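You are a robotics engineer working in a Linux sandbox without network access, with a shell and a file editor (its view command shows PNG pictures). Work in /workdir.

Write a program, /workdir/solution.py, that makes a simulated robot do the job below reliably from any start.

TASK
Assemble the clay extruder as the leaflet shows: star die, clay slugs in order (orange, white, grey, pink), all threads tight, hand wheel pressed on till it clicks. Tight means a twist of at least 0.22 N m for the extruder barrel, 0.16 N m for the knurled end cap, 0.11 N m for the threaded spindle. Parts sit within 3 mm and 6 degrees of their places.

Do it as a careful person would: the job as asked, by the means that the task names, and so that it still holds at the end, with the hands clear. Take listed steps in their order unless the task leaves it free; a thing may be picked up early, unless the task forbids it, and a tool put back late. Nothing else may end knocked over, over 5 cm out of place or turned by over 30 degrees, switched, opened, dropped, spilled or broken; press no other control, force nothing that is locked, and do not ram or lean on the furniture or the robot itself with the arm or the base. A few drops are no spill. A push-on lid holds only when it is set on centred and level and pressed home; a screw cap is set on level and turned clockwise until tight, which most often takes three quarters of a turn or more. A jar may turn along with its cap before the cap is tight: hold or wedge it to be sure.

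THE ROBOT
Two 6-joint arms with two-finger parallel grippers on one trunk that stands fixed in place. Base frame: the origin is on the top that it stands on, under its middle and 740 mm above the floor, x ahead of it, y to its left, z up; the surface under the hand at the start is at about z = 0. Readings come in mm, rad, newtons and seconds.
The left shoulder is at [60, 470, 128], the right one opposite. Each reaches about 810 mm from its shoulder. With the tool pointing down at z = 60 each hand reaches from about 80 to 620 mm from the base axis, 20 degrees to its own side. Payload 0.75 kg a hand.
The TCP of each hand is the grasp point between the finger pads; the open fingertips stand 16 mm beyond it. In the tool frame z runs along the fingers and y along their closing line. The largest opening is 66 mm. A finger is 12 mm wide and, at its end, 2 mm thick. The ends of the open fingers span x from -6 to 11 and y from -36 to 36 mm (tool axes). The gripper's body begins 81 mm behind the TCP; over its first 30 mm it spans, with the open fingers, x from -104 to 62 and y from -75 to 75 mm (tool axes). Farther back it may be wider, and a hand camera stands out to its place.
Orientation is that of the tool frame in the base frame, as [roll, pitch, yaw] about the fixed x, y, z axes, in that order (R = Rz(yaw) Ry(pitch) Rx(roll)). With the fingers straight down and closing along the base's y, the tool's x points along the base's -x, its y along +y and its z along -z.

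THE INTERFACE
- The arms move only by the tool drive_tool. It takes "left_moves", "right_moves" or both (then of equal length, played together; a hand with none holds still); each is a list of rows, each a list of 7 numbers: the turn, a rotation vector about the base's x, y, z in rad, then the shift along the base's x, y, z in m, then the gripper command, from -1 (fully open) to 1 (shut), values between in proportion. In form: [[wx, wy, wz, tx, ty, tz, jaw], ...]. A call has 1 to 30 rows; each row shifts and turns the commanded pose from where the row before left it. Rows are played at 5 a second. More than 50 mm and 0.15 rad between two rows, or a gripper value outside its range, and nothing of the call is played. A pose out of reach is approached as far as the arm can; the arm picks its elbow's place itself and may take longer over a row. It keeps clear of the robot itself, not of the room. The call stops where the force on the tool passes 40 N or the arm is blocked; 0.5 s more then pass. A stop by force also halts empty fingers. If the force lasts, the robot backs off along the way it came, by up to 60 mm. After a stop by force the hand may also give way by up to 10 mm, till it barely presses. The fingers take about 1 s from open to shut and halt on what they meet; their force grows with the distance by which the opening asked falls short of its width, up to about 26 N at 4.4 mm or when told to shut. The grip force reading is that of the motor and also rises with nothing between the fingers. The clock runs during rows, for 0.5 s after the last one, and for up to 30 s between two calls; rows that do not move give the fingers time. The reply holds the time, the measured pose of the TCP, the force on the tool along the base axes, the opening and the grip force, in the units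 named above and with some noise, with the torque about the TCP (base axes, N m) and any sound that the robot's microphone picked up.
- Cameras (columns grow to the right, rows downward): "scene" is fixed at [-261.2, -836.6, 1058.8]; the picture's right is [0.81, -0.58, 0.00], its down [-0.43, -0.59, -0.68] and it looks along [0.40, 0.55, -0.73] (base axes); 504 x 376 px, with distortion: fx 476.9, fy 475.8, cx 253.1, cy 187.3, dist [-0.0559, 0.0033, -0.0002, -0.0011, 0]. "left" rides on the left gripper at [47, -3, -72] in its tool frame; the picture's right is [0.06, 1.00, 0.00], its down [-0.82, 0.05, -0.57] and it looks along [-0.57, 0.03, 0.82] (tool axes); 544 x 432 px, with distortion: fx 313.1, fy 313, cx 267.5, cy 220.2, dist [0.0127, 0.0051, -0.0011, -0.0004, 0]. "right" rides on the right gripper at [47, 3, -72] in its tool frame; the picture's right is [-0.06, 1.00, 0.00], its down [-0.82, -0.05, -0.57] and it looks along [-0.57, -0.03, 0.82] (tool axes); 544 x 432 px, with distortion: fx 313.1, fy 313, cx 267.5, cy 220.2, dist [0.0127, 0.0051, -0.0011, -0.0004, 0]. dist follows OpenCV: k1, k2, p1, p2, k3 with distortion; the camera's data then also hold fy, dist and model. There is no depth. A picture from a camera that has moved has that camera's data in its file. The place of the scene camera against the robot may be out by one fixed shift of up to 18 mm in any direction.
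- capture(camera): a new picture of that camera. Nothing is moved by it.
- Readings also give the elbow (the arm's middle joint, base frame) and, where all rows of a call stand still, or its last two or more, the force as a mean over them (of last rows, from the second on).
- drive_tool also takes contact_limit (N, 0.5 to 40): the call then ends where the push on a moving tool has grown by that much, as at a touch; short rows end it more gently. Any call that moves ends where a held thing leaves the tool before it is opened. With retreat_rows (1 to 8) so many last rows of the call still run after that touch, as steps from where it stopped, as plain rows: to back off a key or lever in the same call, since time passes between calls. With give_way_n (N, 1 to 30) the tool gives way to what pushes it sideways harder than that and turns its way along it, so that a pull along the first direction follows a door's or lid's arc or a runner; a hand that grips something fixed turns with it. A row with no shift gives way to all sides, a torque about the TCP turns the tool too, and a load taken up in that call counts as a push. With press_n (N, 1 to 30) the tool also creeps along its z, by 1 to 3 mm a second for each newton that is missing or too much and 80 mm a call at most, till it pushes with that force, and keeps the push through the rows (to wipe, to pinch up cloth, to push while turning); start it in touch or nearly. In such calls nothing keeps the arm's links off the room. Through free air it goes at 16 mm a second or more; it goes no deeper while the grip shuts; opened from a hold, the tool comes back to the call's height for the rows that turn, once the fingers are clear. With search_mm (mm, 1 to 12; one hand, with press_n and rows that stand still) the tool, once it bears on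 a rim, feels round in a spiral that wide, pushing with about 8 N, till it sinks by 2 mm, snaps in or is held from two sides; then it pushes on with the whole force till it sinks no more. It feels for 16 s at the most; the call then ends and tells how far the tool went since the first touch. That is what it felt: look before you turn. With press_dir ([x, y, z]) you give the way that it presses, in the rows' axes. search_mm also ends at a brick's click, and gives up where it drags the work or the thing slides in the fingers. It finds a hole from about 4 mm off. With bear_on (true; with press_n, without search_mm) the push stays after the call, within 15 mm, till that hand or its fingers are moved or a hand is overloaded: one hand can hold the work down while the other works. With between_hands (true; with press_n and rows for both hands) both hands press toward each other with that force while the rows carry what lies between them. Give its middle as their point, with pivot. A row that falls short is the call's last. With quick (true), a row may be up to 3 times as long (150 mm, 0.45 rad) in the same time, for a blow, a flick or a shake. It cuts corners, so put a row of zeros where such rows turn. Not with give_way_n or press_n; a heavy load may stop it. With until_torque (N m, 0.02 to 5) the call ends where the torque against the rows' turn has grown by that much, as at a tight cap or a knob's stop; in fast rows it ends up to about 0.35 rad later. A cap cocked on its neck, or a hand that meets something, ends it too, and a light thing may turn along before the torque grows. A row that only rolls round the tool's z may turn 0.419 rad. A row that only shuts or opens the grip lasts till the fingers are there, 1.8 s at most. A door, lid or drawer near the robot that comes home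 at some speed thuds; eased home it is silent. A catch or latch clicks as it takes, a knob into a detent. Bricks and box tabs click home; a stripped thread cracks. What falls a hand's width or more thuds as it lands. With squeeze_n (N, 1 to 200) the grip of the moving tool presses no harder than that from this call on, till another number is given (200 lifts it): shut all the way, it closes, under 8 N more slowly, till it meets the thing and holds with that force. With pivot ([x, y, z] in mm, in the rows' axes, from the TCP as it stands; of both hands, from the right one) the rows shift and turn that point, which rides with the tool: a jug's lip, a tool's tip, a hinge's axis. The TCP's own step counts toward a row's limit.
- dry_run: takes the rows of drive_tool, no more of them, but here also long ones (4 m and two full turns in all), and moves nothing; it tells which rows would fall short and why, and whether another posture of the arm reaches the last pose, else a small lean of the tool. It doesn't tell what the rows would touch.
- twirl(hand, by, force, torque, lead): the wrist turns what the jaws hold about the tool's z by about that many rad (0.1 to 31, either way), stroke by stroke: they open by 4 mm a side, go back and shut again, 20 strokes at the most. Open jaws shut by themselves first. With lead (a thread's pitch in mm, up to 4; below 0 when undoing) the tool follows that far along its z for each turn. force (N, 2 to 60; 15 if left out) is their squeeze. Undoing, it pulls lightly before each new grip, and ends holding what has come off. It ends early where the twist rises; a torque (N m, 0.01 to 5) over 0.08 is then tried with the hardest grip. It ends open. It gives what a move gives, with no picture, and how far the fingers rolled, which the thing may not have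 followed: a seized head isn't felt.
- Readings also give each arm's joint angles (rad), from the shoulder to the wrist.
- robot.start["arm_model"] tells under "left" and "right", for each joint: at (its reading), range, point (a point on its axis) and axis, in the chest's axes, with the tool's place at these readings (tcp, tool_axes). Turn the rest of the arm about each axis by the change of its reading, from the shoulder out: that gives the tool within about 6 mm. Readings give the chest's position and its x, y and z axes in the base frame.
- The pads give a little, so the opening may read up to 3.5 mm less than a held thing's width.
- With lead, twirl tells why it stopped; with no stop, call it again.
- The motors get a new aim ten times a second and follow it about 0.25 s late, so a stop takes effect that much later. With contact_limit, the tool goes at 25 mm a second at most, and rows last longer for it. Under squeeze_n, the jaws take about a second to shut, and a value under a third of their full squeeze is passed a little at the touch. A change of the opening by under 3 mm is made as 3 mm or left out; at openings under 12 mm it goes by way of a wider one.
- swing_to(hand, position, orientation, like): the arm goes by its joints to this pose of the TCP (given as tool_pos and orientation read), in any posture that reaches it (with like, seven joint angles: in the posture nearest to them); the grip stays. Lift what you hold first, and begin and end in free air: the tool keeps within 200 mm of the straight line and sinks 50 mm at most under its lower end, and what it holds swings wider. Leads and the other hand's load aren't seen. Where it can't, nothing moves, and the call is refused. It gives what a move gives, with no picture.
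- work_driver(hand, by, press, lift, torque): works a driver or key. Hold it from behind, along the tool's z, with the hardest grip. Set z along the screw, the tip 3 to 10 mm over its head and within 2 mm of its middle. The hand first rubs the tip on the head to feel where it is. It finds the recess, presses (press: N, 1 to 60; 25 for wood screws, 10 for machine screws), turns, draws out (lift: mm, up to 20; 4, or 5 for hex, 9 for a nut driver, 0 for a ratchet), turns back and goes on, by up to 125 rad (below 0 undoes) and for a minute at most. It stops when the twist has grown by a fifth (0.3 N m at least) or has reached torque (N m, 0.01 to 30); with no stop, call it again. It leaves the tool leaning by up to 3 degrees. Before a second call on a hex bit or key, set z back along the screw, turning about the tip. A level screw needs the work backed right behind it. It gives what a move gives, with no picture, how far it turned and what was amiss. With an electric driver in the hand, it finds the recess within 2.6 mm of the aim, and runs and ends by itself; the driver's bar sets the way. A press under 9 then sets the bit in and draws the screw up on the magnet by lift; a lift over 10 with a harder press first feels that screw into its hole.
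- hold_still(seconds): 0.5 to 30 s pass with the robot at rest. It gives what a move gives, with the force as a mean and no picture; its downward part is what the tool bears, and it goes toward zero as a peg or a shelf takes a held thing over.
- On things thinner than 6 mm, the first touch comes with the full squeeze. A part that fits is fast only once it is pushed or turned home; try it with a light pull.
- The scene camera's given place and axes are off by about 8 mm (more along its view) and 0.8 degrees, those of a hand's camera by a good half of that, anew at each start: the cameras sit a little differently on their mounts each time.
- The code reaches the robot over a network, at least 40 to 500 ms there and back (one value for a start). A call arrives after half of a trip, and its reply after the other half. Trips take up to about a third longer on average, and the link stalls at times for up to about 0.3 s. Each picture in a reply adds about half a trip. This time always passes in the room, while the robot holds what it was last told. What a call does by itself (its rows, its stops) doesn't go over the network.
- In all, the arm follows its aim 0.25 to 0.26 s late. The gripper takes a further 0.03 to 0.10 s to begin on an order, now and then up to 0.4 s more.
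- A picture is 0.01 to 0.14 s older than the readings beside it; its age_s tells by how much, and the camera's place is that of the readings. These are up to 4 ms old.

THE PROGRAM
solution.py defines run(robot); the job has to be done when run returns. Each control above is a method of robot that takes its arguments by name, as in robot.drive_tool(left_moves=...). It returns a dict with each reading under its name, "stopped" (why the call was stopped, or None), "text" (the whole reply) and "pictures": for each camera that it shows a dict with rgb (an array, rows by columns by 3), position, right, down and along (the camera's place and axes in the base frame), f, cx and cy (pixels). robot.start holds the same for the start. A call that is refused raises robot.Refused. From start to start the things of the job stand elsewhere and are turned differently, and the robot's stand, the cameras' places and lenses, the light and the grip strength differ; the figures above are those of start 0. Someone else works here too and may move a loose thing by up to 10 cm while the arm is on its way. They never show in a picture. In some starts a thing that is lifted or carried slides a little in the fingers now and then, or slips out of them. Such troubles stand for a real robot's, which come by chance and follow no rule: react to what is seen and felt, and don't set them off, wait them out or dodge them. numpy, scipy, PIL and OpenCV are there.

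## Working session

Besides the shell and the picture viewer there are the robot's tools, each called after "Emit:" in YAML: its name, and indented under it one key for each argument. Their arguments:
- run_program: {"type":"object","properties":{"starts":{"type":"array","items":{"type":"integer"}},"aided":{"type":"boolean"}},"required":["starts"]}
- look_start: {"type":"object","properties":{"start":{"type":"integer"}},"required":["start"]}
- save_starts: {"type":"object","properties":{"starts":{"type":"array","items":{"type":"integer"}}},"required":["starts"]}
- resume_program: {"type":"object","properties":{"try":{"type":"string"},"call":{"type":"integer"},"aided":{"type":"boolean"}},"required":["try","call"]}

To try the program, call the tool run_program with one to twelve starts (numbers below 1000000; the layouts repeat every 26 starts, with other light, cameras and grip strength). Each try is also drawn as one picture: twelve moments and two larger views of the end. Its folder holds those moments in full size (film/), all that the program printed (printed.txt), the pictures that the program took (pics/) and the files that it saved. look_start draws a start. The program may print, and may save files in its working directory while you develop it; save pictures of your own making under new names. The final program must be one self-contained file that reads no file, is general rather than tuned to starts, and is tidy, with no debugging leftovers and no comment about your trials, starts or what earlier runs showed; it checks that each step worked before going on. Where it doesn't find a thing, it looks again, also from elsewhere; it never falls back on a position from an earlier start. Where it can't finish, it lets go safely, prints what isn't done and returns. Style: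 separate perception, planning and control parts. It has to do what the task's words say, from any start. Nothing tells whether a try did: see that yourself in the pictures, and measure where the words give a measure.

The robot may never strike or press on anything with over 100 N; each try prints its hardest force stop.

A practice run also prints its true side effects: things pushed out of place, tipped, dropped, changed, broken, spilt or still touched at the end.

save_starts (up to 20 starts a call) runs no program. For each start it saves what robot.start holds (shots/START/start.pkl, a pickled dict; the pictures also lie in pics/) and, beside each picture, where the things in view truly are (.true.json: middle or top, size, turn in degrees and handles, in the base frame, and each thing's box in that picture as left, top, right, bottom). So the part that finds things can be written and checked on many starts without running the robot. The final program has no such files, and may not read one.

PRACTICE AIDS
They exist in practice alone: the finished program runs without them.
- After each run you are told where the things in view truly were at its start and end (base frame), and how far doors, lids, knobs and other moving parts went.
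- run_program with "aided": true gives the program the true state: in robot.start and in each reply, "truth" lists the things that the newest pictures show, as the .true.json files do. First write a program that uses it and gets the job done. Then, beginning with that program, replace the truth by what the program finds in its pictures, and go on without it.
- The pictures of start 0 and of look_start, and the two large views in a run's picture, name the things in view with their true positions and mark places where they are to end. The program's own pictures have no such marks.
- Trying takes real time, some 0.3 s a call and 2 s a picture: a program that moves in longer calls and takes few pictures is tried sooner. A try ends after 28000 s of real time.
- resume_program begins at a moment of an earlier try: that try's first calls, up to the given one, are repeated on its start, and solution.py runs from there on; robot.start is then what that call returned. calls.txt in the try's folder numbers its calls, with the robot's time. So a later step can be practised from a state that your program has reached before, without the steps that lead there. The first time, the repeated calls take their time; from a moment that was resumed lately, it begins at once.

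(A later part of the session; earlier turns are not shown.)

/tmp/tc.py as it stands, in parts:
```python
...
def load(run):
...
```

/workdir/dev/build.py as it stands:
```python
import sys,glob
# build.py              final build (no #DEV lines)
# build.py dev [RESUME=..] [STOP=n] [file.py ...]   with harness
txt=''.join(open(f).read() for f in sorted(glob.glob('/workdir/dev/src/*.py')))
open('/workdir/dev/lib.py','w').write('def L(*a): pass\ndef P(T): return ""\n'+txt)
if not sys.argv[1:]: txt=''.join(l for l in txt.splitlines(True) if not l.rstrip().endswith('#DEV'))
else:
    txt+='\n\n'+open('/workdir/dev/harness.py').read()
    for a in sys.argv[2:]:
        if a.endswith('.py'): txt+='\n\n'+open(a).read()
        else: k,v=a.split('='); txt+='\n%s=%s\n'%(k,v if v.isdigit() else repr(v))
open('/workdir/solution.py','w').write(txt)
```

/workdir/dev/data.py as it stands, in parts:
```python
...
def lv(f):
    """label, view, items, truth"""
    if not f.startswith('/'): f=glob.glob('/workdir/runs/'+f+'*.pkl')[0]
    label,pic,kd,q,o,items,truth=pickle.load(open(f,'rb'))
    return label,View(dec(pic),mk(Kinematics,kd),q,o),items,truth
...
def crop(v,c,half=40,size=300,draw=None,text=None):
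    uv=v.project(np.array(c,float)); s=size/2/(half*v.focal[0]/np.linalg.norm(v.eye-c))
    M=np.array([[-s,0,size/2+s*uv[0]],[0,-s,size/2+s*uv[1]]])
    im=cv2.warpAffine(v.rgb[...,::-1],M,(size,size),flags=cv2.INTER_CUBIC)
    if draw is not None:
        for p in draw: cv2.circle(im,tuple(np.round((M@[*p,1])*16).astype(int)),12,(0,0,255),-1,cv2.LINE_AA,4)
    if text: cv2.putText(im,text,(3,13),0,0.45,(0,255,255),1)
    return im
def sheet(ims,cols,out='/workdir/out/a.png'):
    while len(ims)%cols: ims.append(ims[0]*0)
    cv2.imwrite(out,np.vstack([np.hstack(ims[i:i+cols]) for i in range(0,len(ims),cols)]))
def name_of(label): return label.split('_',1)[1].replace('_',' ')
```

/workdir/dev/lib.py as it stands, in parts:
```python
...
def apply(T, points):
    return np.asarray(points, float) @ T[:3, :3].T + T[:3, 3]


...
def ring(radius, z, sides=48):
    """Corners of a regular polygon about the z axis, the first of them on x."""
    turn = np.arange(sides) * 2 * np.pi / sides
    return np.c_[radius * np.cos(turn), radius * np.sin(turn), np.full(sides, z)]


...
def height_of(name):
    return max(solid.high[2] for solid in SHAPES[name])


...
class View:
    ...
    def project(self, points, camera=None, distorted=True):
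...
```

View /workdir/start0/pics/000_scene.png

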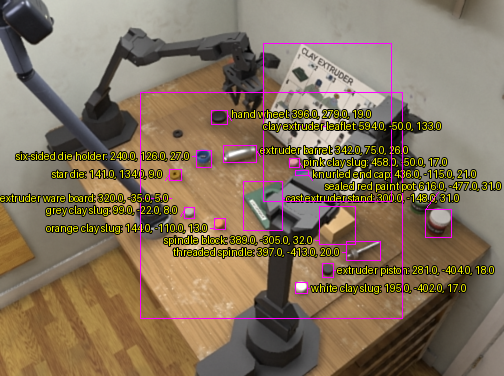

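```bash
cd /workdir/dev; python3 - <<'E'
import json,glob
for s in range(26):
    fs=glob.glob('/workdir/shots/%d/pics/*scene*.true.json'%s)
    d=json.load(open(fs[0])); th=d if isinstance(d,list) else d['things']
    o={t['name']:t for t in th}
    if s==0: print(o['extruder barrel'])
    f=lambda n:(o[n]['centre'],o[n]['yaw'],o[n]['tilt']) if n in o else None
    print(s,f('extruder barrel'),f('threaded spindle'),f('spindle block'),f('cast extruder stand'),f('extruder ware board'))
E
for s in 1 3 4 5 6 7 8 9 10 11 12; do echo "== $s"; grep -E "^relay barrel|^hover barrel|rests|gauge barrel" /workdir/runs/039_start$s/log.txt | head -6 | cut -c1-220; done
```

```text
{'name': 'extruder barrel', 'centre': [342.0, 75.0, 26.0], 'size': [34.0, 34.0, 95.0], 'yaw': 73.0, 'tilt': 90, 'foot_top_z': [7.0, 45.0], 'box': [223, 145, 256, 162]}
0 ([342.0, 75.0, 26.0], 73.0, 90) ([397.0, -413.0, 20.0], -68.0, 84) ([389.0, -305.0, 32.0], -90.0, 0) ([300.0, -148.0, 31.0], -98.0, 0) ([320.0, -35.0, 5.0], -90.0, 0)
1 ([385.0, 112.0, 26.0], -105.0, 90) ([374.0, -240.0, 20.0], -100.0, 83) ([441.0, -270.0, 32.0], -90.0, 0) ([351.0, 0.0, 31.0], -90.0, 0) ([371.0, 0.0, 5.0], -90.0, 0)
2 ([385.0, 195.0, 26.0], -31.0, 90) ([386.0, -322.0, 20.0], 82.0, 83) ([441.0, -270.0, 32.0], -90.0, 0) ([442.0, -42.0, 31.0], 91.0, 0) ([371.0, 0.0, 5.0], -90.0, 0)
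3 ([439.0, 105.0, 26.0], 8.0, 90) ([379.0, -306.0, 20.0], -92.0, 83) ([441.0, -270.0, 32.0], -90.0, 0) ([351.0, 0.0, 31.0], -90.0, 0) ([371.0, 0.0, 5.0], -90.0, 0)
4 ([398.0, 95.0, 26.0], -70.0, 90) ([310.0, -429.0, 20.0], -93.0, 83) ([391.0, -320.0, 32.0], -90.0, 0) ([292.0, -84.0, 31.0], -69.0, 0) ([321.0, -50.0, 5.0], -90.0, 0)
5 ([440.0, 57.0, 26.0], -155.0, 90) ([528.0, -297.0, 14.0], 40.0, 90) ([441.0, -320.0, 32.0], -90.0, 0) ([351.0, -50.0, 31.0], -90.0, 0) ([371.0, -50.0, 5.0], -90.0, 0)
6 ([505.0, 43.0, 26.0], -32.0, 90) ([440.0, -376.0, 20.0], -26.0, 83) ([441.0, -270.0, 32.0], -90.0, 0) ([384.0, -4.0, 31.0], -11.0, 0) ([371.0, 0.0, 5.0], -90.0, 0)
7 ([478.0, -36.0, 26.0], -148.0, 90) ([534.0, -265.0, 16.0], 18.0, 77) ([441.0, -270.0, 32.0], -90.0, 0) ([351.0, 0.0, 31.0], -90.0, 0) ([371.0, 0.0, 5.0], -90.0, 0)
8 ([404.0, 56.0, 26.0], 165.0, 90) ([319.0, -285.0, 20.0], 116.0, 83) ([391.0, -270.0, 32.0], -90.0, 0) ([301.0, 0.0, 31.0], -90.0, 0) ([321.0, 0.0, 5.0], -90.0, 0)
9 ([429.0, -23.0, 26.0], -172.0, 90) ([362.0, -374.0, 20.0], -156.0, 83) ([391.0, -270.0, 32.0], -90.0, 0) ([301.0, 0.0, 31.0], -90.0, 0) ([321.0, 0.0, 5.0], -90.0, 0)
10 ([465.0, 18.0, 26.0], 103.0, 90) ([533.0, -277.0, 16.0], 59.0, 77) ([441.0, -270.0, 32.0], -90.0, 0) ([351.0, 0.0, 31.0], -90.0, 0) ([371.0, 0.0, 5.0], -90.0, 0)
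11 ([469.0, -16.0, 26.0], -176.0, 90) ([450.0, -354.0, 20.0], -34.0, 83) ([441.0, -270.0, 32.0], -90.0, 0) ([345.0, 63.0, 31.0], 0.0, 0) ([371.0, 0.0, 5.0], -90.0, 0)
12 ([507.0, 80.0, 26.0], -154.0, 90) ([390.0, -363.0, 20.0], -54.0, 83) ([441.0, -270.0, 32.0], -90.0, 0) ([374.0, 8.0, 31.0], 30.0, 0) ([371.0, 0.0, 5.0], -90.0, 0)
13 ([471.0, -51.0, 26.0], -91.0, 90) ([508.0, -288.0, 20.0], -103.0, 83) ([441.0, -320.0, 32.0], -90.0, 0) ([351.0, -50.0, 31.0], -90.0, 0) ([371.0, -50.0, 5.0], -90.0, 0)
14 ([482.0, 154.0, 26.0], 80.0, 90) ([375.0, -397.0, 20.0], -119.0, 84) ([441.0, -270.0, 32.0], -90.0, 0) ([351.0, 0.0, 31.0], -90.0, 0) ([371.0, 0.0, 5.0], -90.0, 0)
15 ([456.0, -80.0, 26.0], 177.0, 90) ([379.0, -319.0, 20.0], -67.0, 83) ([441.0, -270.0, 32.0], -90.0, 0) ([362.0, 61.0, 31.0], -1.0, 0) ([371.0, 0.0, 5.0], -90.0, 0)
16 ([470.0, 142.0, 26.0], 137.0, 90) ([487.0, -359.0, 20.0], -47.0, 83) ([441.0, -270.0, 32.0], -90.0, 0) ([355.0, 166.0, 31.0], 174.0, 0) ([371.0, 0.0, 5.0], -90.0, 0)
17 ([451.0, 105.0, 26.0], 174.0, 90) ([437.0, -372.0, 20.0], -158.0, 83) ([441.0, -270.0, 32.0], -90.0, 0) ([351.0, 0.0, 31.0], -90.0, 0) ([371.0, 0.0, 5.0], -90.0, 0)
18 ([503.0, 3.0, 26.0], 114.0, 90) ([416.0, -438.0, 20.0], 101.0, 83) ([449.0, -343.0, 32.0], -88.0, 0) ([356.0, -40.0, 31.0], 84.0, 0) ([372.0, -75.0, 5.0], -88.0, 0)
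19 ([392.0, 145.0, 26.0], 152.0, 90) ([400.0, -379.0, 20.0], 141.0, 83) ([441.0, -270.0, 32.0], -90.0, 0) ([351.0, 0.0, 31.0], -90.0, 0) ([371.0, 0.0, 5.0], -90.0, 0)
20 ([497.0, 8.0, 26.0], 16.0, 90) ([567.0, -228.0, 14.0], -122.0, 90) ([441.0, -270.0, 32.0], -90.0, 0) ([351.0, 0.0, 31.0], -90.0, 0) ([371.0, 0.0, 5.0], -90.0, 0)
21 ([499.0, 109.0, 26.0], -130.0, 90) ([521.0, -260.0, 16.0], 17.0, 77) ([427.0, -265.0, 32.0], -92.0, 0) ([360.0, 19.0, 31.0], -7.0, 0) ([364.0, 7.0, 5.0], -92.0, 0)
22 ([390.0, 151.0, 26.0], -100.0, 90) ([387.0, -372.0, 20.0], 15.0, 83) ([441.0, -270.0, 32.0], -90.0, 0) ([370.0, -120.0, 31.0], 92.0, 0) ([371.0, 0.0, 5.0], -90.0, 0)
23 ([473.0, -28.0, 26.0], -87.0, 90) ([510.0, -276.0, 20.0], -121.0, 83) ([436.0, -281.0, 32.0], -91.0, 0) ([350.0, -10.0, 31.0], -91.0, 0) ([370.0, -10.0, 5.0], -91.0, 0)
24 ([482.0, 132.0, 26.0], -90.0, 90) ([384.0, -409.0, 20.0], -18.0, 83) ([441.0, -285.0, 32.0], -89.0, 0) ([346.0, -17.0, 31.0], -89.0, 0) ([366.0, -16.0, 5.0], -89.0, 0)
25 ([460.0, 143.0, 26.0], 155.0, 90) ([435.0, -368.0, 20.0], 68.0, 83) ([441.0, -270.0, 32.0], -90.0, 0) ([367.0, 21.0, 31.0], -89.0, 0) ([371.0, 0.0, 5.0], -90.0, 0)
== 1
relay barrel tool [354.3 121.5  28.6] tilt 34.5 yaw -22.0 held [60.3  0.  45.2] tilt 55.0 yaw 180.0 58
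hover barrel left [326.9 132.9  73.8] tilt 34.1 yaw -21.7 seen [422.4  91.3  29.6] tilt 84.0 yaw -22.7 moved [-1.69 -1.9   4.07] q 0.61 T[385, 112, 26] y-105 t90 [9, 43]
hover barrel right [148.   81.3 141.6] tilt 0.2 yaw -96.1 seen [150.3  79.2   0.9] tilt 0.0 yaw 84.0 moved [0.51 0.11 1.03] q 0.64 T[155, 79, 48] y-61 t180 [0, 95] old
hover barrel right [ 450.7 -398.7  149.5] tilt 0.1 yaw -164.2 seen [ 449.7 -400.5    8.9] tilt 0.0 yaw 15.3 moved [-0.16 -0.34 -0.11] q 0.66 T[456, -400, 57] y-127 t180 [9, 104]
relay barrel tool [ 481.6 -468.8   22.5] tilt 38.5 yaw 86.6 held [52.1  0.  39.4] tilt 55.0 yaw 180.0 58
hover barrel right [ 478.8 -505.6   62.5] tilt 38.8 yaw 86.2 seen [ 483.5 -404.2   29.9] tilt 82.4 yaw 86.0 moved [-2.21 -0.55  5.8 ] q 0.73 T[488, -451, 24] y-4 t80 [-4, 53]
== 3
relay barrel tool [435.6 111.9  30.8] tilt 35.7 yaw 97.7 held [-46.1   0.   39.4] tilt 55.0 yaw 180.0 58
hover barrel left [436.4 146.7  71.1] tilt 35.1 yaw 97.9 seen [444.3  50.7  24.3] tilt 89.3 yaw 100.0 moved [ 0.6  -1.3  -1.35] q 0.65 T[439, 103, 26] y8 t90 [2, 50]
hover barrel right [251.3  -0.8 143.8] tilt 0.8 yaw -116.1 seen [247.3   1.3   8.5] tilt 0.0 yaw 63.7 moved [-1.41  2.   -0.52] q 0.66 T[249, 4, 57] y66 t180 [9, 104]
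  rests -0.5789991374415422 tool [ 323.8 -146.1  146.4] tilt 0.2 yaw -134.6 F [0.27, 1.28, 4.67] M [0.01, -0.05, -0.02] op 33.5
  gauge barrel [0.59 0.49 1.48] was 6.5 0.43 T[324, -145, 111] y48 t180 [63, 158]
  gauge barrel [ 0.22 -0.67 -0.44] was 0.0 0.68 T[324, -146, 111] y127 t180 [63, 158]
== 4
relay barrel tool [372.4  97.4  28.1] tilt 34.7 yaw 13.4 held [52.1  0.  39.4] tilt 55.0 yaw 180.0 58
hover barrel left [340.4  91.1  68.8] tilt 34.5 yaw 13.5 seen [435.5 114.1  25.8] tilt 89.6 yaw -167.5 moved [-0.35  1.52  0.45] q 0.56 T[398, 95, 26] y102 t90 [9, 44]
hover barrel right [188.   39.9 143.9] tilt 1.0 yaw -108.1 seen [188.5  41.4   8.8] tilt 0.0 yaw 72.0 moved [-0.1   2.58 -0.15] q 0.72 T[195, 38, 57] y5 t180 [9, 104]
  rests -1.8552486099787728 tool [273.6 -99.5 148.1] tilt 0.6 yaw -120.2 F [-0.06, 0.79, 5.41] M [0.04, 0.05, 0.05] op 33.3
  gauge barrel [ 0.77  0.23 -0.29] was 6.5 0.51 T[277, -107, 111] y-8 t180 [63, 158]
  gauge barrel [ 0.45  0.61 -1.5 ] was 0.0 0.71 T[277, -106, 111] y66 t180 [63, 158]
== 5
relay barrel tool [410.8  61.   31.2] tilt 35.2 yaw 114.9 held [-46.1   0.   39.4] tilt 55.0 yaw 180.0 58
hover barrel left [395.9  90.4  74.2] tilt 34.5 yaw 115.1 seen [436.7   7.1  27.1] tilt 89.9 yaw -64.1 moved [0.46 0.89 1.54] q 0.57 T[417, 46, 26] y-155 t90 [7, 45]
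hover barrel right [170.   -1.1 136. ] tilt 0.4 yaw -104.6 seen [168.2  -2.6  -0.6] tilt 0.0 yaw 75.7 moved [-1.57 -2.35 -0.56] q 0.67 T[171, -3, 48] y-60 t180 [0, 95]
  rests -0.11119392920745241 tool [ 336.6 -132.7  148.5] tilt 0.7 yaw -135.0 F [-0.63, 0.13, 4.46] M [-0.13, 0.0, -0.05] op 32.5
  gauge barrel [ 0.98  0.88 -0.03] was 6.5 0.71 T[337, -134, 111] y-91 t180 [63, 158]
  gauge barrel [-0.59 -0.25 -0.03] was 0.0 0.69 T[335, -135, 111] y-16 t180 [63, 158]
== 6
relay barrel tool [504.1  35.6  36.4] tilt 33.6 yaw -97.7 held [-46.1   0.   39.4] tilt 55.0 yaw 180.0 58
hover barrel right [499.    0.9  78.1] tilt 33.1 yaw -97.9 seen [512.5  86.9  27.1] tilt 88.3 yaw 80.4 moved [ 0.39 -8.38 -1.97] q 0.50 T[504, 42, 26] y-8 t90 [9, 44]
relay barrel tool [504.4  27.2  34.7] tilt 33.3 yaw -97.8 held [-46.1   0.   39.4] tilt 55.0 yaw 180.0 58
hover barrel right [499.9  -0.   77.6] tilt 33.0 yaw -97.9 seen [513.4  89.9  25.9] tilt 89.6 yaw 75.4 moved [ 0.85  3.03 -1.18] q 0.62 T[504, 42, 26] y-8 t90 [9, 44]
hover barrel right [ 311.9 -279.8  151.2] tilt 0.2 yaw -146.8 seen [ 310.2 -280.     9. ] tilt 0.0 yaw 33.0 moved [ 0.06 -0.29 -0.04] q 0.73 T[305, -280, 57] y-76 t0 [9, 104]
  rests 6.474958582678525 tool [ 291.2 -101.7  153.3] tilt 1.0 yaw -120.5 F [-0.57, -0.28, 4.7] M [0.19, -0.04, 0.0] op 32.8
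== 7
relay barrel tool [455.8 -38.9  32.8] tilt 35.0 yaw 121.5 held [-46.1   0.   39.4] tilt 55.0 yaw 180.0 58
hover barrel left [437.8  -6.4  71.5] tilt 34.0 yaw 121.6 seen [488.2 -91.6  25.4] tilt 89.6 yaw -58.6 moved [ 0.9  -1.2  -1.55] q 0.59 T[457, -50, 26] y-148 t90 [7, 46]
hover barrel right [168.1  17.6 132.3] tilt 0.7 yaw -107.6 seen [169.9  21.7   0. ] tilt 0.0 yaw 72.1 moved [0.19 1.9  0.01] q 0.74 T[163, 21, 50] y-81 t179 [2, 98] old
  rests -0.8786206710115749 tool [ 311.6 -143.7  148.5] tilt 1.2 yaw -134.5 F [-0.21, 0.48, 4.5] M [0.08, 0.09, 0.01] op 33.6
  gauge barrel [ 0.49 -0.95  1.65] was 6.5 0.44 T[304, -145, 111] y-108 t180 [63, 158]
  gauge barrel [ 0.91 -1.15 -0.73] was 0.1 0.64 T[304, -145, 111] y-34 t180 [63, 158]
== 8
relay barrel tool [404.   66.6  31.8] tilt 34.9 yaw 55.8 held [-46.1   0.   39.4] tilt 55.0 yaw 180.0 58
hover barrel left [422.6  93.2  76. ] tilt 34.7 yaw 56.1 seen [369.1  16.1  25.8] tilt 89.4 yaw 56.1 moved [-0.87 -0.53 -0.1 ] q 0.61 T[404, 56, 26] y165 t90 [9, 43]
hover barrel right [110.8   3.1 140.7] tilt 0.1 yaw -95.9 seen [110.8   0.8   0.8] tilt 0.0 yaw 84.0 moved [0.58 1.04 0.64] q 0.68 T[117, 0, 48] y75 t180 [0, 95]
  rests -0.15029110473176388 tool [228.5 -86.5 146.8] tilt 1.2 yaw -120.0 F [-0.47, 0.44, 4.81] M [0.01, 0.12, 0.03] op 32.9
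  gauge barrel [ 1.6  -0.41  1.25] was 6.5 0.46 T[235, -88, 111] y49 t180 [63, 158]
  gauge barrel [ 0.83 -0.61 -0.18] was 0.0 0.65 T[234, -87, 111] y121 t180 [63, 158]
== 9
relay barrel tool [413.6 -50.7  32.2] tilt 35.7 yaw -61.2 held [-46.1   0.   39.4] tilt 55.0 yaw 180.0 58
hover barrel right [428.4 -82.   69.5] tilt 35.3 yaw -61.6 seen [385.4   2.3  25.4] tilt 89.3 yaw 118.2 moved [ 0.91  0.07 -1.72] q 0.60 T[408, -35, 26] y-150 t90 [7, 46]
hover barrel right [ 290.5 -278.3  153.4] tilt 0.4 yaw -143.8 seen [ 288.7 -280.8    8.7] tilt 0.0 yaw 36.0 moved [-0.06 -0.3  -0.04] q 0.73 T[291, -278, 57] y169 t180 [9, 104]
  rests -1.454059140602638 tool [ 315. -117.  148.] tilt 0.2 yaw -120.1 F [-0.62, 0.02, 5.58] M [-0.12, 0.0, 0.01] op 32.5
  gauge barrel [-0.09  0.18 -1.  ] was 6.5 0.65 T[314, -116, 111] y-167 t180 [63, 158]
  gauge barrel [ 1.28 -0.25 -1.48] was 0.0 0.66 T[315, -117, 111] y-92 t180 [63, 158]
== 10
relay barrel tool [453.2  16.8  31. ] tilt 12.2 yaw -165.9 held [-55.7   0.   17.5] tilt 78.0 yaw 180.0 58
hover barrel left [440.3  16.1  81. ] tilt 11.9 yaw -166.1 seen [510.1  29.3  24.5] tilt 88.1 yaw 13.6 moved [ 0.55 -1.63 -1.13] q 0.60 T[465, 18, 26] y103 t90 [9, 43]
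relay barrel tool [131.5  18.6  19.5] tilt 35.1 yaw -103.6 held [52.1  0.  39.4] tilt 55.0 yaw 180.0 58
hover barrel left [139.   48.2  65.7] tilt 35.3 yaw -103.9 seen [117.9 -46.2  15.3] tilt 89.9 yaw -106.3 moved [ 1.72 -1.32 -1.93] q 0.44 T[128, 1, 17] y166 t90 [-4, 39]
hover barrel right [171.7  -0.6 133.6] tilt 1.1 yaw -108.7 seen [171.1   1.7   0. ] tilt 0.0 yaw 71.0 moved [-0.41  1.64  0.05] q 0.74 T[172, 1, 48] y-14 t0 [0, 95]
  rests 6.12521326084606 tool [ 296.6 -120.5  152. ] tilt 0.3 yaw -120.2 F [-0.81, -0.69, 5.2] M [0.12, -0.02, 0.01] op 33.5
== 11
relay barrel tool [467.8  -4.1  31.6] tilt 34.8 yaw 92.3 held [-46.1   0.   39.4] tilt 55.0 yaw 180.0 58
hover barrel left [464.4  26.7  68.3] tilt 33.9 yaw 93.3 seen [474.3 -66.2  26.1] tilt 87.7 yaw 90.6 moved [ 4.1  -1.67  0.57] q 0.00 T[444, -19, 26] y-178 t90 [7, 46]
relay barrel tool [444.5  -4.9  30.7] tilt 35.0 yaw 92.1 held [-46.1   0.   39.4] tilt 55.0 yaw 180.0 58
hover barrel left [439.6  29.6  69.1] tilt 33.9 yaw 92.7 seen [446.9 -67.8  24.3] tilt 89.5 yaw -87.6 moved [ 0.24 -2.59 -0.54] q 0.59 T[444, -19, 26] y-178 t90 [7, 46]
hover barrel right [130.2  -4.  138.8] tilt 0.7 yaw -96.1 seen [129.6   3.8  -0. ] tilt 0.0 yaw 83.8 moved [ 0.31  3.61 -0.04] q 0.60 T[128, 1, 48] y-78 t180 [0, 95]
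  rests -0.11056180228283097 tool [ 304.  -138.4  145.2] tilt 0.8 yaw -120.6 F [-0.73, 0.38, 5.18] M [-0.02, 0.26, 0.03] op 32.5
== 12
relay barrel tool [496.4  87.9  31.9] tilt 34.9 yaw 116.7 held [-46.1   0.   39.4] tilt 55.0 yaw 180.0 58
hover barrel left [480.7 118.1  70.4] tilt 33.5 yaw 116.9 seen [523.3  32.7  27.1] tilt 89.3 yaw 116.3 moved [-0.34 -1.22  1.2 ] q 0.56 T[504, 78, 26] y-153 t90 [6, 46]
hover barrel right [170.5  -1.3 136. ] tilt 1.0 yaw -102.1 seen [170.6  -2.9   1.2] tilt 0.0 yaw 78.2 moved [ 0.58 -2.37  1.22] q 0.64 T[173, -1, 48] y17 t0 [0, 95]
  rests 3.855181421790064 tool [ 312.8 -114.9  151.3] tilt 0.3 yaw -120.2 F [-0.27, -0.6, 4.76] M [0.1, 0.01, 0.03] op 33.7
  gauge barrel [ 0.32 -0.2   5.69] was 6.5 0.57 T[316, -111, 116] y-1 t0 [69, 164]
  gauge barrel [ 0.38 -0.38  4.22] was 4.1 0.61 T[316, -112, 115] y76 t0 [67, 162]
```

```bash
cd /workdir/runs; for s in 3 6 8 11; do echo "== $s"; grep -E "hover stand|  push|eased|STOPPED|TRUTH MOVED stand" 039_start$s/log.txt | head -24 | cut -c1-170; done
```

```text
== 3
hover stand right [348.7   1.8 118. ] tilt 1.6 yaw 76.2 seen [349.2  -1.6  12. ] tilt 0.0 yaw 90.2 moved [ 0.94 -0.35  1.56] q 0.68 T[351, 0, 31] y-90 t0 [9, 53]
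  push 174.23072066983775 tool [339.8 -21.2  59.1] tilt 1.7 yaw 77.2 F [6.9, 14.1, -1.2] M [0.03, -0.03, -0.03] op 0.0 [0.44 1.6 ]
  TRUTH MOVED stand [349.0, -4.0, 31.0] 0 -> [342.0, -25.0, 31.0] 0 calls 70 71
  push 154.0423858329719 tool [331.3 -43.9  63.1] tilt 1.1 yaw 77.3 F [4.4, 15.2, -1.3] M [0.15, -0.08, 0.03] op 0.0 [0.4  1.02]
  TRUTH MOVED stand [342.0, -25.0, 31.0] 0 -> [337.0, -47.0, 31.0] 0 calls 71 72
  push 129.95256387932994 tool [326.9 -66.7  64.9] tilt 0.9 yaw 77.1 F [2.9, 18.6, 0.1] M [0.13, -0.1, -0.03] op 0.0 [-0.03  0.85]
  TRUTH MOVED stand [337.0, -47.0, 31.0] 0 -> [334.0, -71.0, 31.0] 0 calls 72 73
  push 106.80608341169756 tool [324.2 -91.4  64.6] tilt 1.3 yaw 77.2 F [1.5, 19.8, 5.4] M [0.18, 0.0, 0.03] op 0.0 [0.7  1.09]
  TRUTH MOVED stand [334.0, -71.0, 31.0] 0 -> [330.0, -97.0, 31.0] 0 calls 73 74
  push 82.11886088881586 tool [ 322.6 -117.3   64.4] tilt 1.0 yaw 76.9 F [2.6, 19.6, 10.8] M [0.1, 0.05, 0.07] op 0.0 [0.64 0.78]
  TRUTH MOVED stand [330.0, -97.0, 31.0] 0 -> [327.0, -123.0, 31.0] 0 calls 74 75
  push 56.56240375989122 tool [ 320.  -143.6   64.8] tilt 1.1 yaw 75.7 F [3.7, 22.8, 11.9] M [0.13, -0.05, 0.07] op 0.0 [0.74 0.87]
  TRUTH MOVED stand [327.0, -123.0, 31.0] 0 -> [324.0, -145.0, 31.0] 0 calls 75 76
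  push 30.355157229055866 tool [ 315.4 -165.7   64.8] tilt 2.0 yaw 76.7 F [7.1, 26.7, 16.1] M [0.19, -0.18, 0.08] op 0.0 [1.5  1.37]
  #77 drive_tool {} STOPPED stopped in row 4 (right hand): the force on the tool passed its limit at 40 N (the readings are from after the stop); the commanded pose is no
== 6
hover stand right [386.   -2.2 107. ] tilt 0.6 yaw 78.3 seen [386.9  -3.6  10. ] tilt 0.0 yaw 171.1 moved [ 0.34 -0.51  0.54] q 0.63 T[384, -4, 31] y-11 t0 [9, 53]
  push 156.54087203316118 tool [375.3 -21.8  57.3] tilt 1.8 yaw 77.6 F [11.8, 13.9, -2.2] M [0.01, -0.01, 0.01] op 0.0 [1.18 1.37]
  TRUTH MOVED stand [379.0, -11.0, 31.0] 0 -> [361.0, -31.0, 31.0] 0 calls 41 42
  push 134.81916025726403 tool [357.1 -43.1  58.8] tilt 0.3 yaw 77.5 F [13.3, 13.5, 0.2] M [-0.02, 0.0, -0.01] op 0.0 [0.25 0.11]
  TRUTH MOVED stand [361.0, -31.0, 31.0] 0 -> [342.0, -50.0, 31.0] 0 calls 42 43
  push 106.79377201644769 tool [337.  -62.7  60.6] tilt 0.6 yaw 77.6 F [13.0, 13.2, 0.4] M [-0.01, 0.01, 0.0] op 0.0 [0.51 0.38]
  TRUTH MOVED stand [342.0, -50.0, 31.0] 0 -> [322.0, -69.0, 31.0] 0 calls 43 44
  push 78.81328327769945 tool [316.7 -82.   61.8] tilt 0.4 yaw 77.8 F [12.0, 11.1, 2.0] M [0.0, -0.06, 0.05] op 0.0 [0.22 0.38]
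  TRUTH MOVED stand [322.0, -69.0, 31.0] 0 -> [303.0, -88.0, 31.0] 0 calls 44 45
  push 50.83347953233036 tool [ 297.5 -100.6   62.3] tilt 0.9 yaw 78.0 F [12.0, 10.4, 5.9] M [-0.02, -0.05, 0.06] op 0.0 [0.51 0.77]
  TRUTH MOVED stand [303.0, -88.0, 31.0] 0 -> [287.0, -102.0, 31.0] 0 calls 45 46
  push 24.192070949816795 tool [ 282.6 -116.1   62.7] tilt 1.3 yaw 78.2 F [12.4, 12.0, 11.6] M [0.03, 0.03, 0.06] op 0.0 [0.62 1.12]
  eased tool [ 284.5 -110.7   53.5] tilt 3.5 yaw 78.4 F [0.3, -3.1, 11.6] M [0.12, -0.1, -0.02] op 0.0 [-1.96 -2.89]
== 8
hover stand right [293.5  -0.7 107.6] tilt 0.3 yaw 84.0 seen [294.5   1.    9.3] tilt 0.0 yaw 91.9 moved [1.33 0.82 0.18] q 0.57 T[301, 0, 31] y-90 t0 [9, 53]
  push 132.61964894433146 tool [283.4 -18.6  58.2] tilt 2.1 yaw 83.4 F [8.8, 14.6, -1.8] M [-0.01, 0.04, 0.03] op 0.0 [0.93 1.91]
  TRUTH MOVED stand [297.0, -6.0, 31.0] 0 -> [284.0, -25.0, 31.0] 0 calls 56 57
  push 113.74276920132189 tool [268.5 -39.7  60.9] tilt 1.1 yaw 83.4 F [9.6, 13.8, -1.0] M [0.16, -0.04, 0.01] op 0.0 [0.64 0.83]
  TRUTH MOVED stand [284.0, -25.0, 31.0] 0 -> [270.0, -45.0, 31.0] 0 calls 57 58
  push 87.82486050702776 tool [252.9 -60.   62.7] tilt 1.2 yaw 83.6 F [10.7, 15.1, 3.7] M [-0.01, -0.02, 0.01] op 0.0 [0.7  0.98]
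  TRUTH MOVED stand [270.0, -45.0, 31.0] 0 -> [255.0, -64.0, 31.0] 0 calls 58 59
  push 62.2656729453454 tool [237.2 -78.5  63.3] tilt 1.5 yaw 83.6 F [13.3, 16.1, 7.4] M [-0.03, -0.03, 0.0] op 0.0 [0.59 1.38]
  TRUTH MOVED stand [255.0, -64.0, 31.0] 0 -> [237.0, -83.0, 31.0] 0 calls 59 60
  push 38.11499289374759 tool [219.4 -97.6  63.3] tilt 1.5 yaw 83.9 F [12.5, 16.6, 13.5] M [0.08, 0.06, 0.07] op 0.0 [0.45 1.38]
  push 12.184398948380412 tool [ 217.1 -100.6   63.2] tilt 1.8 yaw 84.0 F [15.7, 23.2, 17.7] M [0.17, 0.03, 0.07] op 0.0 [0.8  1.66]
  #62 drive_tool {} STOPPED stopped in row 4 (right hand): the force on the tool passed its limit at 42 N (the readings are from after the stop); the commanded pose is no
== 11
hover stand left [344.6  63.4 106.1] tilt 0.9 yaw 77.9 seen [345.4  61.6   8.4] tilt 0.0 yaw 0.7 moved [ 0.45 -0.57 -0.29] q 0.66 T[345, 63, 31] y0 t0 [9, 53]
  push 65.20214398866408 tool [343.9  48.8  53.3] tilt 2.9 yaw 79.0 F [-7.8, 20.7, 6.8] M [-0.08, 0.07, -0.24] op 0.8 [-1.21  2.62]
  TRUTH MOVED stand [345.0, 63.0, 31.0] 0 -> [349.0, 43.0, 31.0] 0 calls 69 70
  push 53.392735365287855 tool [349.4  27.4  53.5] tilt 0.7 yaw 79.6 F [-6.9, 21.6, 5.8] M [0.0, 0.07, -0.02] op 0.0 [0.6  0.37]
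  TRUTH MOVED stand [349.0, 43.0, 31.0] 0 -> [348.0, 21.0, 31.0] 0 calls 70 71
  push 33.63028012933972 tool [347.8   5.   54.5] tilt 0.8 yaw 79.3 F [-0.8, 21.5, 4.6] M [-0.03, -0.06, 0.01] op 0.0 [ 0.73 -0.24]
  TRUTH MOVED stand [348.0, 21.0, 31.0] 0 -> [347.0, 17.0, 31.0] 0 calls 71 72
  push 11.310174520464754 tool [346.9   1.2  54.9] tilt 0.8 yaw 79.3 F [5.1, 18.9, 4.2] M [0.03, 0.05, -0.05] op 0.0 [ 0.7  -0.35]
  TRUTH MOVED stand [347.0, 17.0, 31.0] 0 -> [343.0, 14.0, 31.0] 0 calls 72 73
  push 7.422628761160938 tool [339.8  -2.2  56.9] tilt 0.5 yaw 78.9 F [8.2, 12.0, -1.9] M [-0.03, -0.02, -0.05] op 0.0 [ 0.45 -0.12]
  TRUTH MOVED stand [343.0, 14.0, 31.0] 0 -> [335.0, 17.0, 31.0] 0 calls 73 74
  eased tool [317.2  11.   62.9] tilt 3.6 yaw 74.7 F [13.0, -11.2, 1.2] M [-0.04, -0.08, 0.11] op 0.0 [ 0.28 -3.61]
hover stand right [336.   13.6 109.3] tilt 0.3 yaw 78.5 seen [335.2  19.7   8.6] tilt 0.0 yaw 176.5 moved [0.95 3.3  0.32] q 0.63 T[334, 18, 31] y-5 t0 [9, 53]
  push 181.2150338809268 tool [326.3  -1.7  53.5] tilt 0.9 yaw 78.7 F [6.5, 15.0, -0.6] M [-0.03, 0.02, -0.11] op 0.0 [0.21 0.85]
  TRUTH MOVED stand [328.0, 8.0, 31.0] 0 -> [321.0, -14.0, 31.0] 0 calls 89 90
  push 159.1827563332309 tool [318.8 -25.8  57.2] tilt 0.6 yaw 79.1 F [5.5, 16.0, -2.4] M [0.04, -0.08, -0.1] op 0.0 [0.15 0.63]
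  TRUTH MOVED stand [321.0, -14.0, 31.0] 0 -> [316.0, -38.0, 31.0] 0 calls 90 91
  push 134.00077124946512 tool [315.4 -51.7  59.6] tilt 0.9 yaw 79.0 F [3.9, 17.2, -0.8] M [0.02, 0.05, -0.12] op 0.0 [-0.    0.88]
  TRUTH MOVED stand [316.0, -38.0, 31.0] 0 -> [313.0, -62.0, 31.0] 0 calls 91 92
  push 107.97717000347525 tool [313.2 -77.   59.9] tilt 0.9 yaw 78.4 F [2.3, 18.3, 2.2] M [0.13, -0.01, -0.13] op 0.0 [0.49 0.77]
  TRUTH MOVED stand [313.0, -62.0, 31.0] 0 -> [310.0, -88.0, 31.0] 0 calls 92 93
  push 82.77896644464036 tool [ 311.1 -103.8   60.4] tilt 0.6 yaw 79.0 F [3.2, 19.3, 4.2] M [0.18, 0.08, -0.06] op 0.0 [0.54 0.36]
  TRUTH MOVED stand [310.0, -88.0, 31.0] 0 -> [307.0, -115.0, 31.0] 0 calls 93 94
  push 56.05545683054305 tool [ 308.  -130.8   60.8] tilt 0.9 yaw 77.8 F [3.5, 19.1, 7.3] M [0.13, 0.05, -0.01] op 0.0 [0.48 0.78]
```

```bash
cd /workdir/runs; grep -n -B14 "something holds" 039_start1/log.txt | cut -c1-220 | head -30;  grep -n -B14 "something holds" 039_start9/log.txt | cut -c1-220 | head -30
```

```text
59-    fits 0.81 0.81 [ 2.1  0.1 35.1] tilt 1.2 yaw 179.5
60-  in hand [ 2.   0.1 35.1] tilt 1.1 yaw 179.6 [-0.02 -0.   -1.  ] 0.81 opening 43.2 at [285.6 159.9  50.9] tilt 1.7 yaw -59.9 T[291, 160, 27] y-90 t0 [9, 44] old
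61-  shine 1731.5779495239258 69.1886100769043 0
62-  hex yaw 0.1 T[291, 160, 27] y-90 t0 [9, 44] old
63-set down holder standing [270.  60.   9.] tilt 0.0 yaw -59.6 [270.7  58.8  44.2] tilt 1.1 yaw 120.0
64-    fits 0.81 0.82 [ 2.1  0.1 35.1] tilt 1.2 yaw 179.7
65-  in hand [ 2.1  0.1 35.1] tilt 1.2 yaw 179.7 [-0.02 -0.01 -1.  ] 0.81 opening 43.2 at [269.9  61.5  40. ] tilt 0.2 yaw -59.4 T[291, 160, 27] y-90 t0 [9, 44] old
66-    settle left 0 [ 1.5   1.98 -0.49] [-0.31 -0.12  0.31  0.08 -0.15  0.08] [-1  1  1  1 -1 -1]
67-    settle left 1 [ 0.3   0.19 -0.28] [-0.05  0.17 -0.22  0.02  0.27  0.01] [-1  1  1  1 -1 -1]
68-hover holder right [270.   62.5  97.1] tilt 0.4 yaw -107.6 seen [268.5  60.4   9.4] tilt 0.0 yaw 0.0 moved [-1.17  0.58  0.38] q 1.09 T[291, 160, 27] y-90 t0 [9, 44] old
69-    settle right 0 [-0.08  0.76 -2.57] [ 0.09  1.05 -1.51 -0.16  1.06  0.01] [-1  1  1 -1 -1  1]
70-    settle right 1 [ 0.19  0.25 -2.22] [-0.1   0.18  0.07  0.26 -0.24 -0.15] [-1  1  1 -1 -1  1]
71-    settle right 2 [ 0.3  -0.74  1.91] [-0.05  0.23 -0.8  -0.02  0.96  0.15] [-1  1  1 -1 -1  1]
72-    settle right 3 [-2.29  0.02 -4.31] [ 0.22  0.08  0.67 -0.   -0.53  0.13] [-1  1  1 -1 -1  1]
73:TROUBLE seat the die holder something holds the right hand 5 mm off its place 
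94-hover star die left [196.  218.8  82.8] tilt 0.4 yaw 120.3 seen [193.7 218.5   8.6] tilt 0.0 yaw 0.0 moved [-0.14  0.36  0.29] q 0.73 T[191, 221, 14] y146 t0 [9, 18]
95-    settle left 0 [1.33 1.28 0.1 ] [-0.4  -0.03  0.01  0.08  0.14 -0.04] [-1  1  1  1 -1 -1]
96-    settle left 1 [-0.55  0.26 -0.01] [ 0.2  -0.16  0.21 -0.24 -0.2   0.09] [-1  1  1  1 -1 -1]
97-  gripped 33.2 12.2 held [ 2.  -0.3 18.5] tilt 0.2 yaw -179.7 T[192, 222, 14] y146 t0 [9, 18]
98-    fits 0.77 0.77 [ 0.2 -0.1 17.2] tilt 0.3 yaw -179.8
99-  in hand [ 0.  -0.1 17.6] tilt 0.5 yaw -179.8 [ 0.01  0.01 -1.  ] 0.77 opening 33.2 at [194.8 219.9  52.2] tilt 0.6 yaw -60.0 T[192, 224, 58] y146 t0 [54, 63]
100-set down star die standing [190.   20.    9.2] tilt 0.0 yaw -75.2 [190.   19.9  26.8] tilt 0.5 yaw 105.0
101-    fits 0.75 0.75 [ 0.3 -0.2 17.2] tilt 0.9 yaw -179.8
102-  in hand [ 0.2 -0.1 17.4] tilt 0.8 yaw -179.8 [-0.    0.01 -1.  ] 0.75 opening 33.2 at [188.5  19.9  37.8] tilt 0.7 yaw -75.0 T[187, 24, 43] y131 t0 [38, 47]
103-    settle left 0 [ 1.46  0.02 -0.72] [-0.21  0.4  -0.54  0.09  0.55  0.12] [-1  1  1 -1 -1  1]
104-hover star die right [189.1  16.2  78.5] tilt 0.6 yaw -99.2 seen [189.2  21.5   8.4] tilt 0.0 yaw 0.0 moved [ 0.68  1.57 -0.81] q 0.73 T[188, 24, 14] y130 t0 [9, 18]
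105-    settle right 0 [ 2.61 -1.47 -0.1 ] [-0.26  0.    0.01 -0.18  0.2  -0.25] [-1  1  1  1 -1 -1]
106-    settle right 1 [ 0.42 -1.27 -0.12] [-0.09 -0.33  0.62  0.01 -0.46 -0.02] [-1  1  1  1 -1 -1]
107-    settle right 2 [0.28 3.55 3.45] [ 0.06 -0.24 -0.28  0.02 -0.46  0.12] [-1  1  1  1 -1 -1]
108:TROUBLE put the star die in something holds the right hand 5 mm off its place 
```

```bash
cd /workdir/runs; cat > /workdir/dev/ss.py <<'E'
import re,glob,sys,numpy as np
np.set_printoptions(precision=2,suppress=True,linewidth=200)
seqs=[]
for f in [f for a in sys.argv[1:] for f in glob.glob('/workdir/runs/%s*/log.txt'%a)]:
    for l in open(f):
        m=re.match(r'\s+settle (\w+) (\d) \[(.*?)\] \[(.*?)\] \[(.*?)\]',l)
        if m:
            if m[2]=='0': seqs.append([])
            seqs[-1].append((np.array(m[3].split(),float),np.array(m[4].split(),float),np.array(m[5].split(),float),f))
print(len(seqs),'attempts',np.bincount([len(s) for s in seqs]))
for k in range(4):
    a=[s[k] for s in seqs if len(s)>k]
    xy=np.array([np.hypot(*x[0][:2]) for x in a]); z=np.array([abs(x[0][2]) for x in a]); dq=np.array([x[1]*x[2] for x in a])
    print(k,len(a),'xy',np.percentile(xy,[25,50,75,90,97]),'z',np.percentile(z,[50,75,90,97]),'\n   dq mean',dq.mean(0),'sd',dq.std(0))
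last=np.array([[np.hypot(*s[-1][0][:2]),abs(s[-1][0][2])] for s in seqs if len(s)==4]); print(np.percentile(last,[25,50,75,90,100],axis=0))
E
python3 /workdir/dev/ss.py 039; grep -A3 "^# 1[0-9][0-9] " 039_start9/raw.txt | head -12 | cut -c1-900
```

```text
378 attempts [  0 113 109  54 102]
0 378 xy [0.75 1.32 1.91 2.54 3.  ] z [1.04 1.98 3.14 4.33] 
   dq mean [ 0.03  0.11 -0.06  0.01 -0.14 -0.01] sd [0.19 0.27 0.35 0.2  0.29 0.29]
1 265 xy [0.59 0.93 1.28 1.68 2.14] z [0.62 1.14 1.69 2.36] 
   dq mean [ 0.01  0.   -0.   -0.    0.   -0.  ] sd [0.13 0.16 0.24 0.2  0.24 0.24]
2 156 xy [0.55 0.85 1.3  1.87 2.24] z [0.64 1.23 2.   2.39] 
   dq mean [0.01 0.01 0.   0.04 0.02 0.03] sd [0.14 0.16 0.23 0.18 0.25 0.23]
3 102 xy [0.5  0.87 1.35 1.69 2.01] z [0.74 1.02 1.48 2.17] 
   dq mean [ 0.01  0.    0.02 -0.03  0.01 -0.02] sd [0.14 0.17 0.22 0.18 0.24 0.21]
[[0.5  0.34]
 [0.87 0.74]
 [1.35 1.02]
 [1.69 1.48]
 [2.29 4.31]]
# 100 drive_tool {'squeeze_n': 4} [('right_moves', 2)]
time_s: 220.1
left_tool_pos: [310.1, 501.1, 272.4]
left_orientation: [3.091, -0.03, -3.026]
--
# 101 drive_tool {} [('right_moves', 6)]
time_s: 222.0
left_tool_pos: [310.1, 501.2, 272.4]
left_orientation: [3.091, -0.03, -3.026]
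--
# 102 capture {'camera': 'right'} []
taken
```

```bash
cd /workdir/dev; cat t12.py; python3 build.py dev; ls /workdir/runs/039_start6/*peek* /workdir/runs/039_start12/*peek* /workdir/runs/039_start10/*peek*; grep -h -E "in tube|  peek" /workdir/runs/039_start{6,10,12}/log.txt
```

```text
from data import *
ims=[]
for f in sorted(glob.glob('/workdir/runs/%s/v*peek*.pkl'%sys.argv[1])):
    label,v,items,truth=lv(f); n=name_of(label); T=items[0][1]
    c=apply(T,[0,0,height_of(n)])
    uv=visible_outline(SHAPES[n],T,v)[1]
    half=26*np.linalg.norm(v.eye-c)/95*0.8
    ims.append(crop(v,c,half,330,uv[::3],n))
sheet(ims,3)
/workdir/runs/039_start10/v024_peek_star_die.pkl
/workdir/runs/039_start10/v048_peek_orange_slug.pkl
/workdir/runs/039_start10/v054_peek_white_slug.pkl
/workdir/runs/039_start10/v063_peek_grey_slug.pkl
/workdir/runs/039_start10/v074_peek_pink_slug.pkl
/workdir/runs/039_start10/v080_peek_piston.pkl
/workdir/runs/039_start12/v030_peek_star_die.pkl
/workdir/runs/039_start12/v049_peek_orange_slug.pkl
/workdir/runs/039_start12/v053_peek_orange_slug.pkl
/workdir/runs/039_start12/v059_peek_white_slug.pkl
/workdir/runs/039_start12/v065_peek_grey_slug.pkl
/workdir/runs/039_start12/v071_peek_pink_slug.pkl
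/workdir/runs/039_start12/v077_peek_piston.pkl
/workdir/runs/039_start6/v027_peek_star_die.pkl
/workdir/runs/039_start6/v047_peek_orange_slug.pkl
/workdir/runs/039_start6/v053_peek_white_slug.pkl
/workdir/runs/039_start6/v062_peek_grey_slug.pkl
/workdir/runs/039_start6/v067_peek_grey_slug.pkl
/workdir/runs/039_start6/v076_peek_pink_slug.pkl
/workdir/runs/039_start6/v080_peek_pink_slug.pkl
/workdir/runs/039_start6/v086_peek_piston.pkl
  peek star die T[287, -102, 59] y105 t0 [54, 63]
  in tube star die [ 1. -2.  0.] 0.65
  peek orange slug T[287, -101, 71] y146 t0 [63, 79]
  in tube orange slug [  0.5   0.  -10. ] 0.32
  peek white slug T[287, -103, 87] y-74 t0 [79, 95]
  in tube white slug [ 1.  -0.5 -5. ] 0.44
  peek grey slug T[287, -103, 103] y139 t0 [95, 111]
  in tube grey slug [ -0.5   2.  -11. ] 0.09
  peek grey slug T[287, -103, 103] y139 t0 [95, 111]
  in tube grey slug [-0.5 -2.  -2. ] 0.64
  peek pink slug T[288, -102, 119] y-4 t0 [111, 127]
  in tube pink slug [  2.   2. -11.] 0.16
  peek pink slug T[288, -102, 119] y-4 t0 [111, 127]
  in tube pink slug [ 0. -2. -1.] 0.65
  peek piston T[288, -101, 159] y10 t14 [145, 172]
  in tube piston [ 0.5  0.  16. ] 0.22
  peek star die T[297, -122, 59] y-141 t0 [54, 63]
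  in tube star die [-1.   0.5 -2. ] 0.65
  peek orange slug T[296, -122, 71] y-145 t0 [63, 79]
  in tube orange slug [-0.5 -0.5 -9. ] 0.33
  peek white slug T[297, -123, 87] y27 t0 [79, 95]
  in tube white slug [ 0.5 -0.5 -4. ] 0.54
  peek grey slug T[297, -122, 103] y-48 t0 [95, 111]
  in tube grey slug [0. 0. 0.] 0.65
  peek pink slug T[297, -123, 119] y-21 t0 [111, 127]
  in tube pink slug [ 0.  -0.5 -2. ] 0.65
  peek piston T[297, -122, 136] y-19 t0 [127, 145]
  in tube piston [ 0.   0.5 -2. ] 0.59
  peek star die T[316, -112, 59] y-95 t0 [54, 63]
  in tube star die [-0.5  0.  -1. ] 0.65
  peek orange slug T[317, -111, 71] y35 t0 [63, 79]
  in tube orange slug [  1.5   0.5 -14. ] 0.23
  peek orange slug T[317, -111, 71] y35 t0 [63, 79]
  in tube orange slug [  1.  -2. -10.] 0.23
  peek white slug T[316, -112, 87] y-174 t0 [79, 95]
  in tube white slug [ 0.  0. -7.] 0.46
  peek grey slug T[317, -112, 103] y-144 t0 [95, 111]
  in tube grey slug [ 1.  -0.5 -5. ] 0.63
  peek pink slug T[315, -111, 119] y-138 t0 [111, 127]
  in tube pink slug [ 0.  1. -2.] 0.62
  peek piston T[316, -111, 136] y100 t0 [127, 145]
  in tube piston [ 1.   0.5 -2. ] 0.56
```

```bash
cd /workdir/dev; cat > t12.py <<'E'
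from data import *
ims=[]
for f in [f for a in sys.argv[1:] for f in sorted(glob.glob('/workdir/runs/%s/v*peek*.pkl'%a))]:
    label,v,items,truth=lv(f); n=name_of(label); T=items[0][1]
    if n=='star die': continue
    c=apply(T,[0,0,height_of(n)])
    uv=v.project(apply(T,ring(14,height_of(n),12)))
    half=26*np.linalg.norm(v.eye-c)/95*0.9
    ims.append(crop(v,c,half,220,uv,f.split('start')[1][:7]+n[:5]))
sheet(ims,6)
E
python3 t12.py 039_start6 039_start12 039_start10
```

```text
(no output)
```

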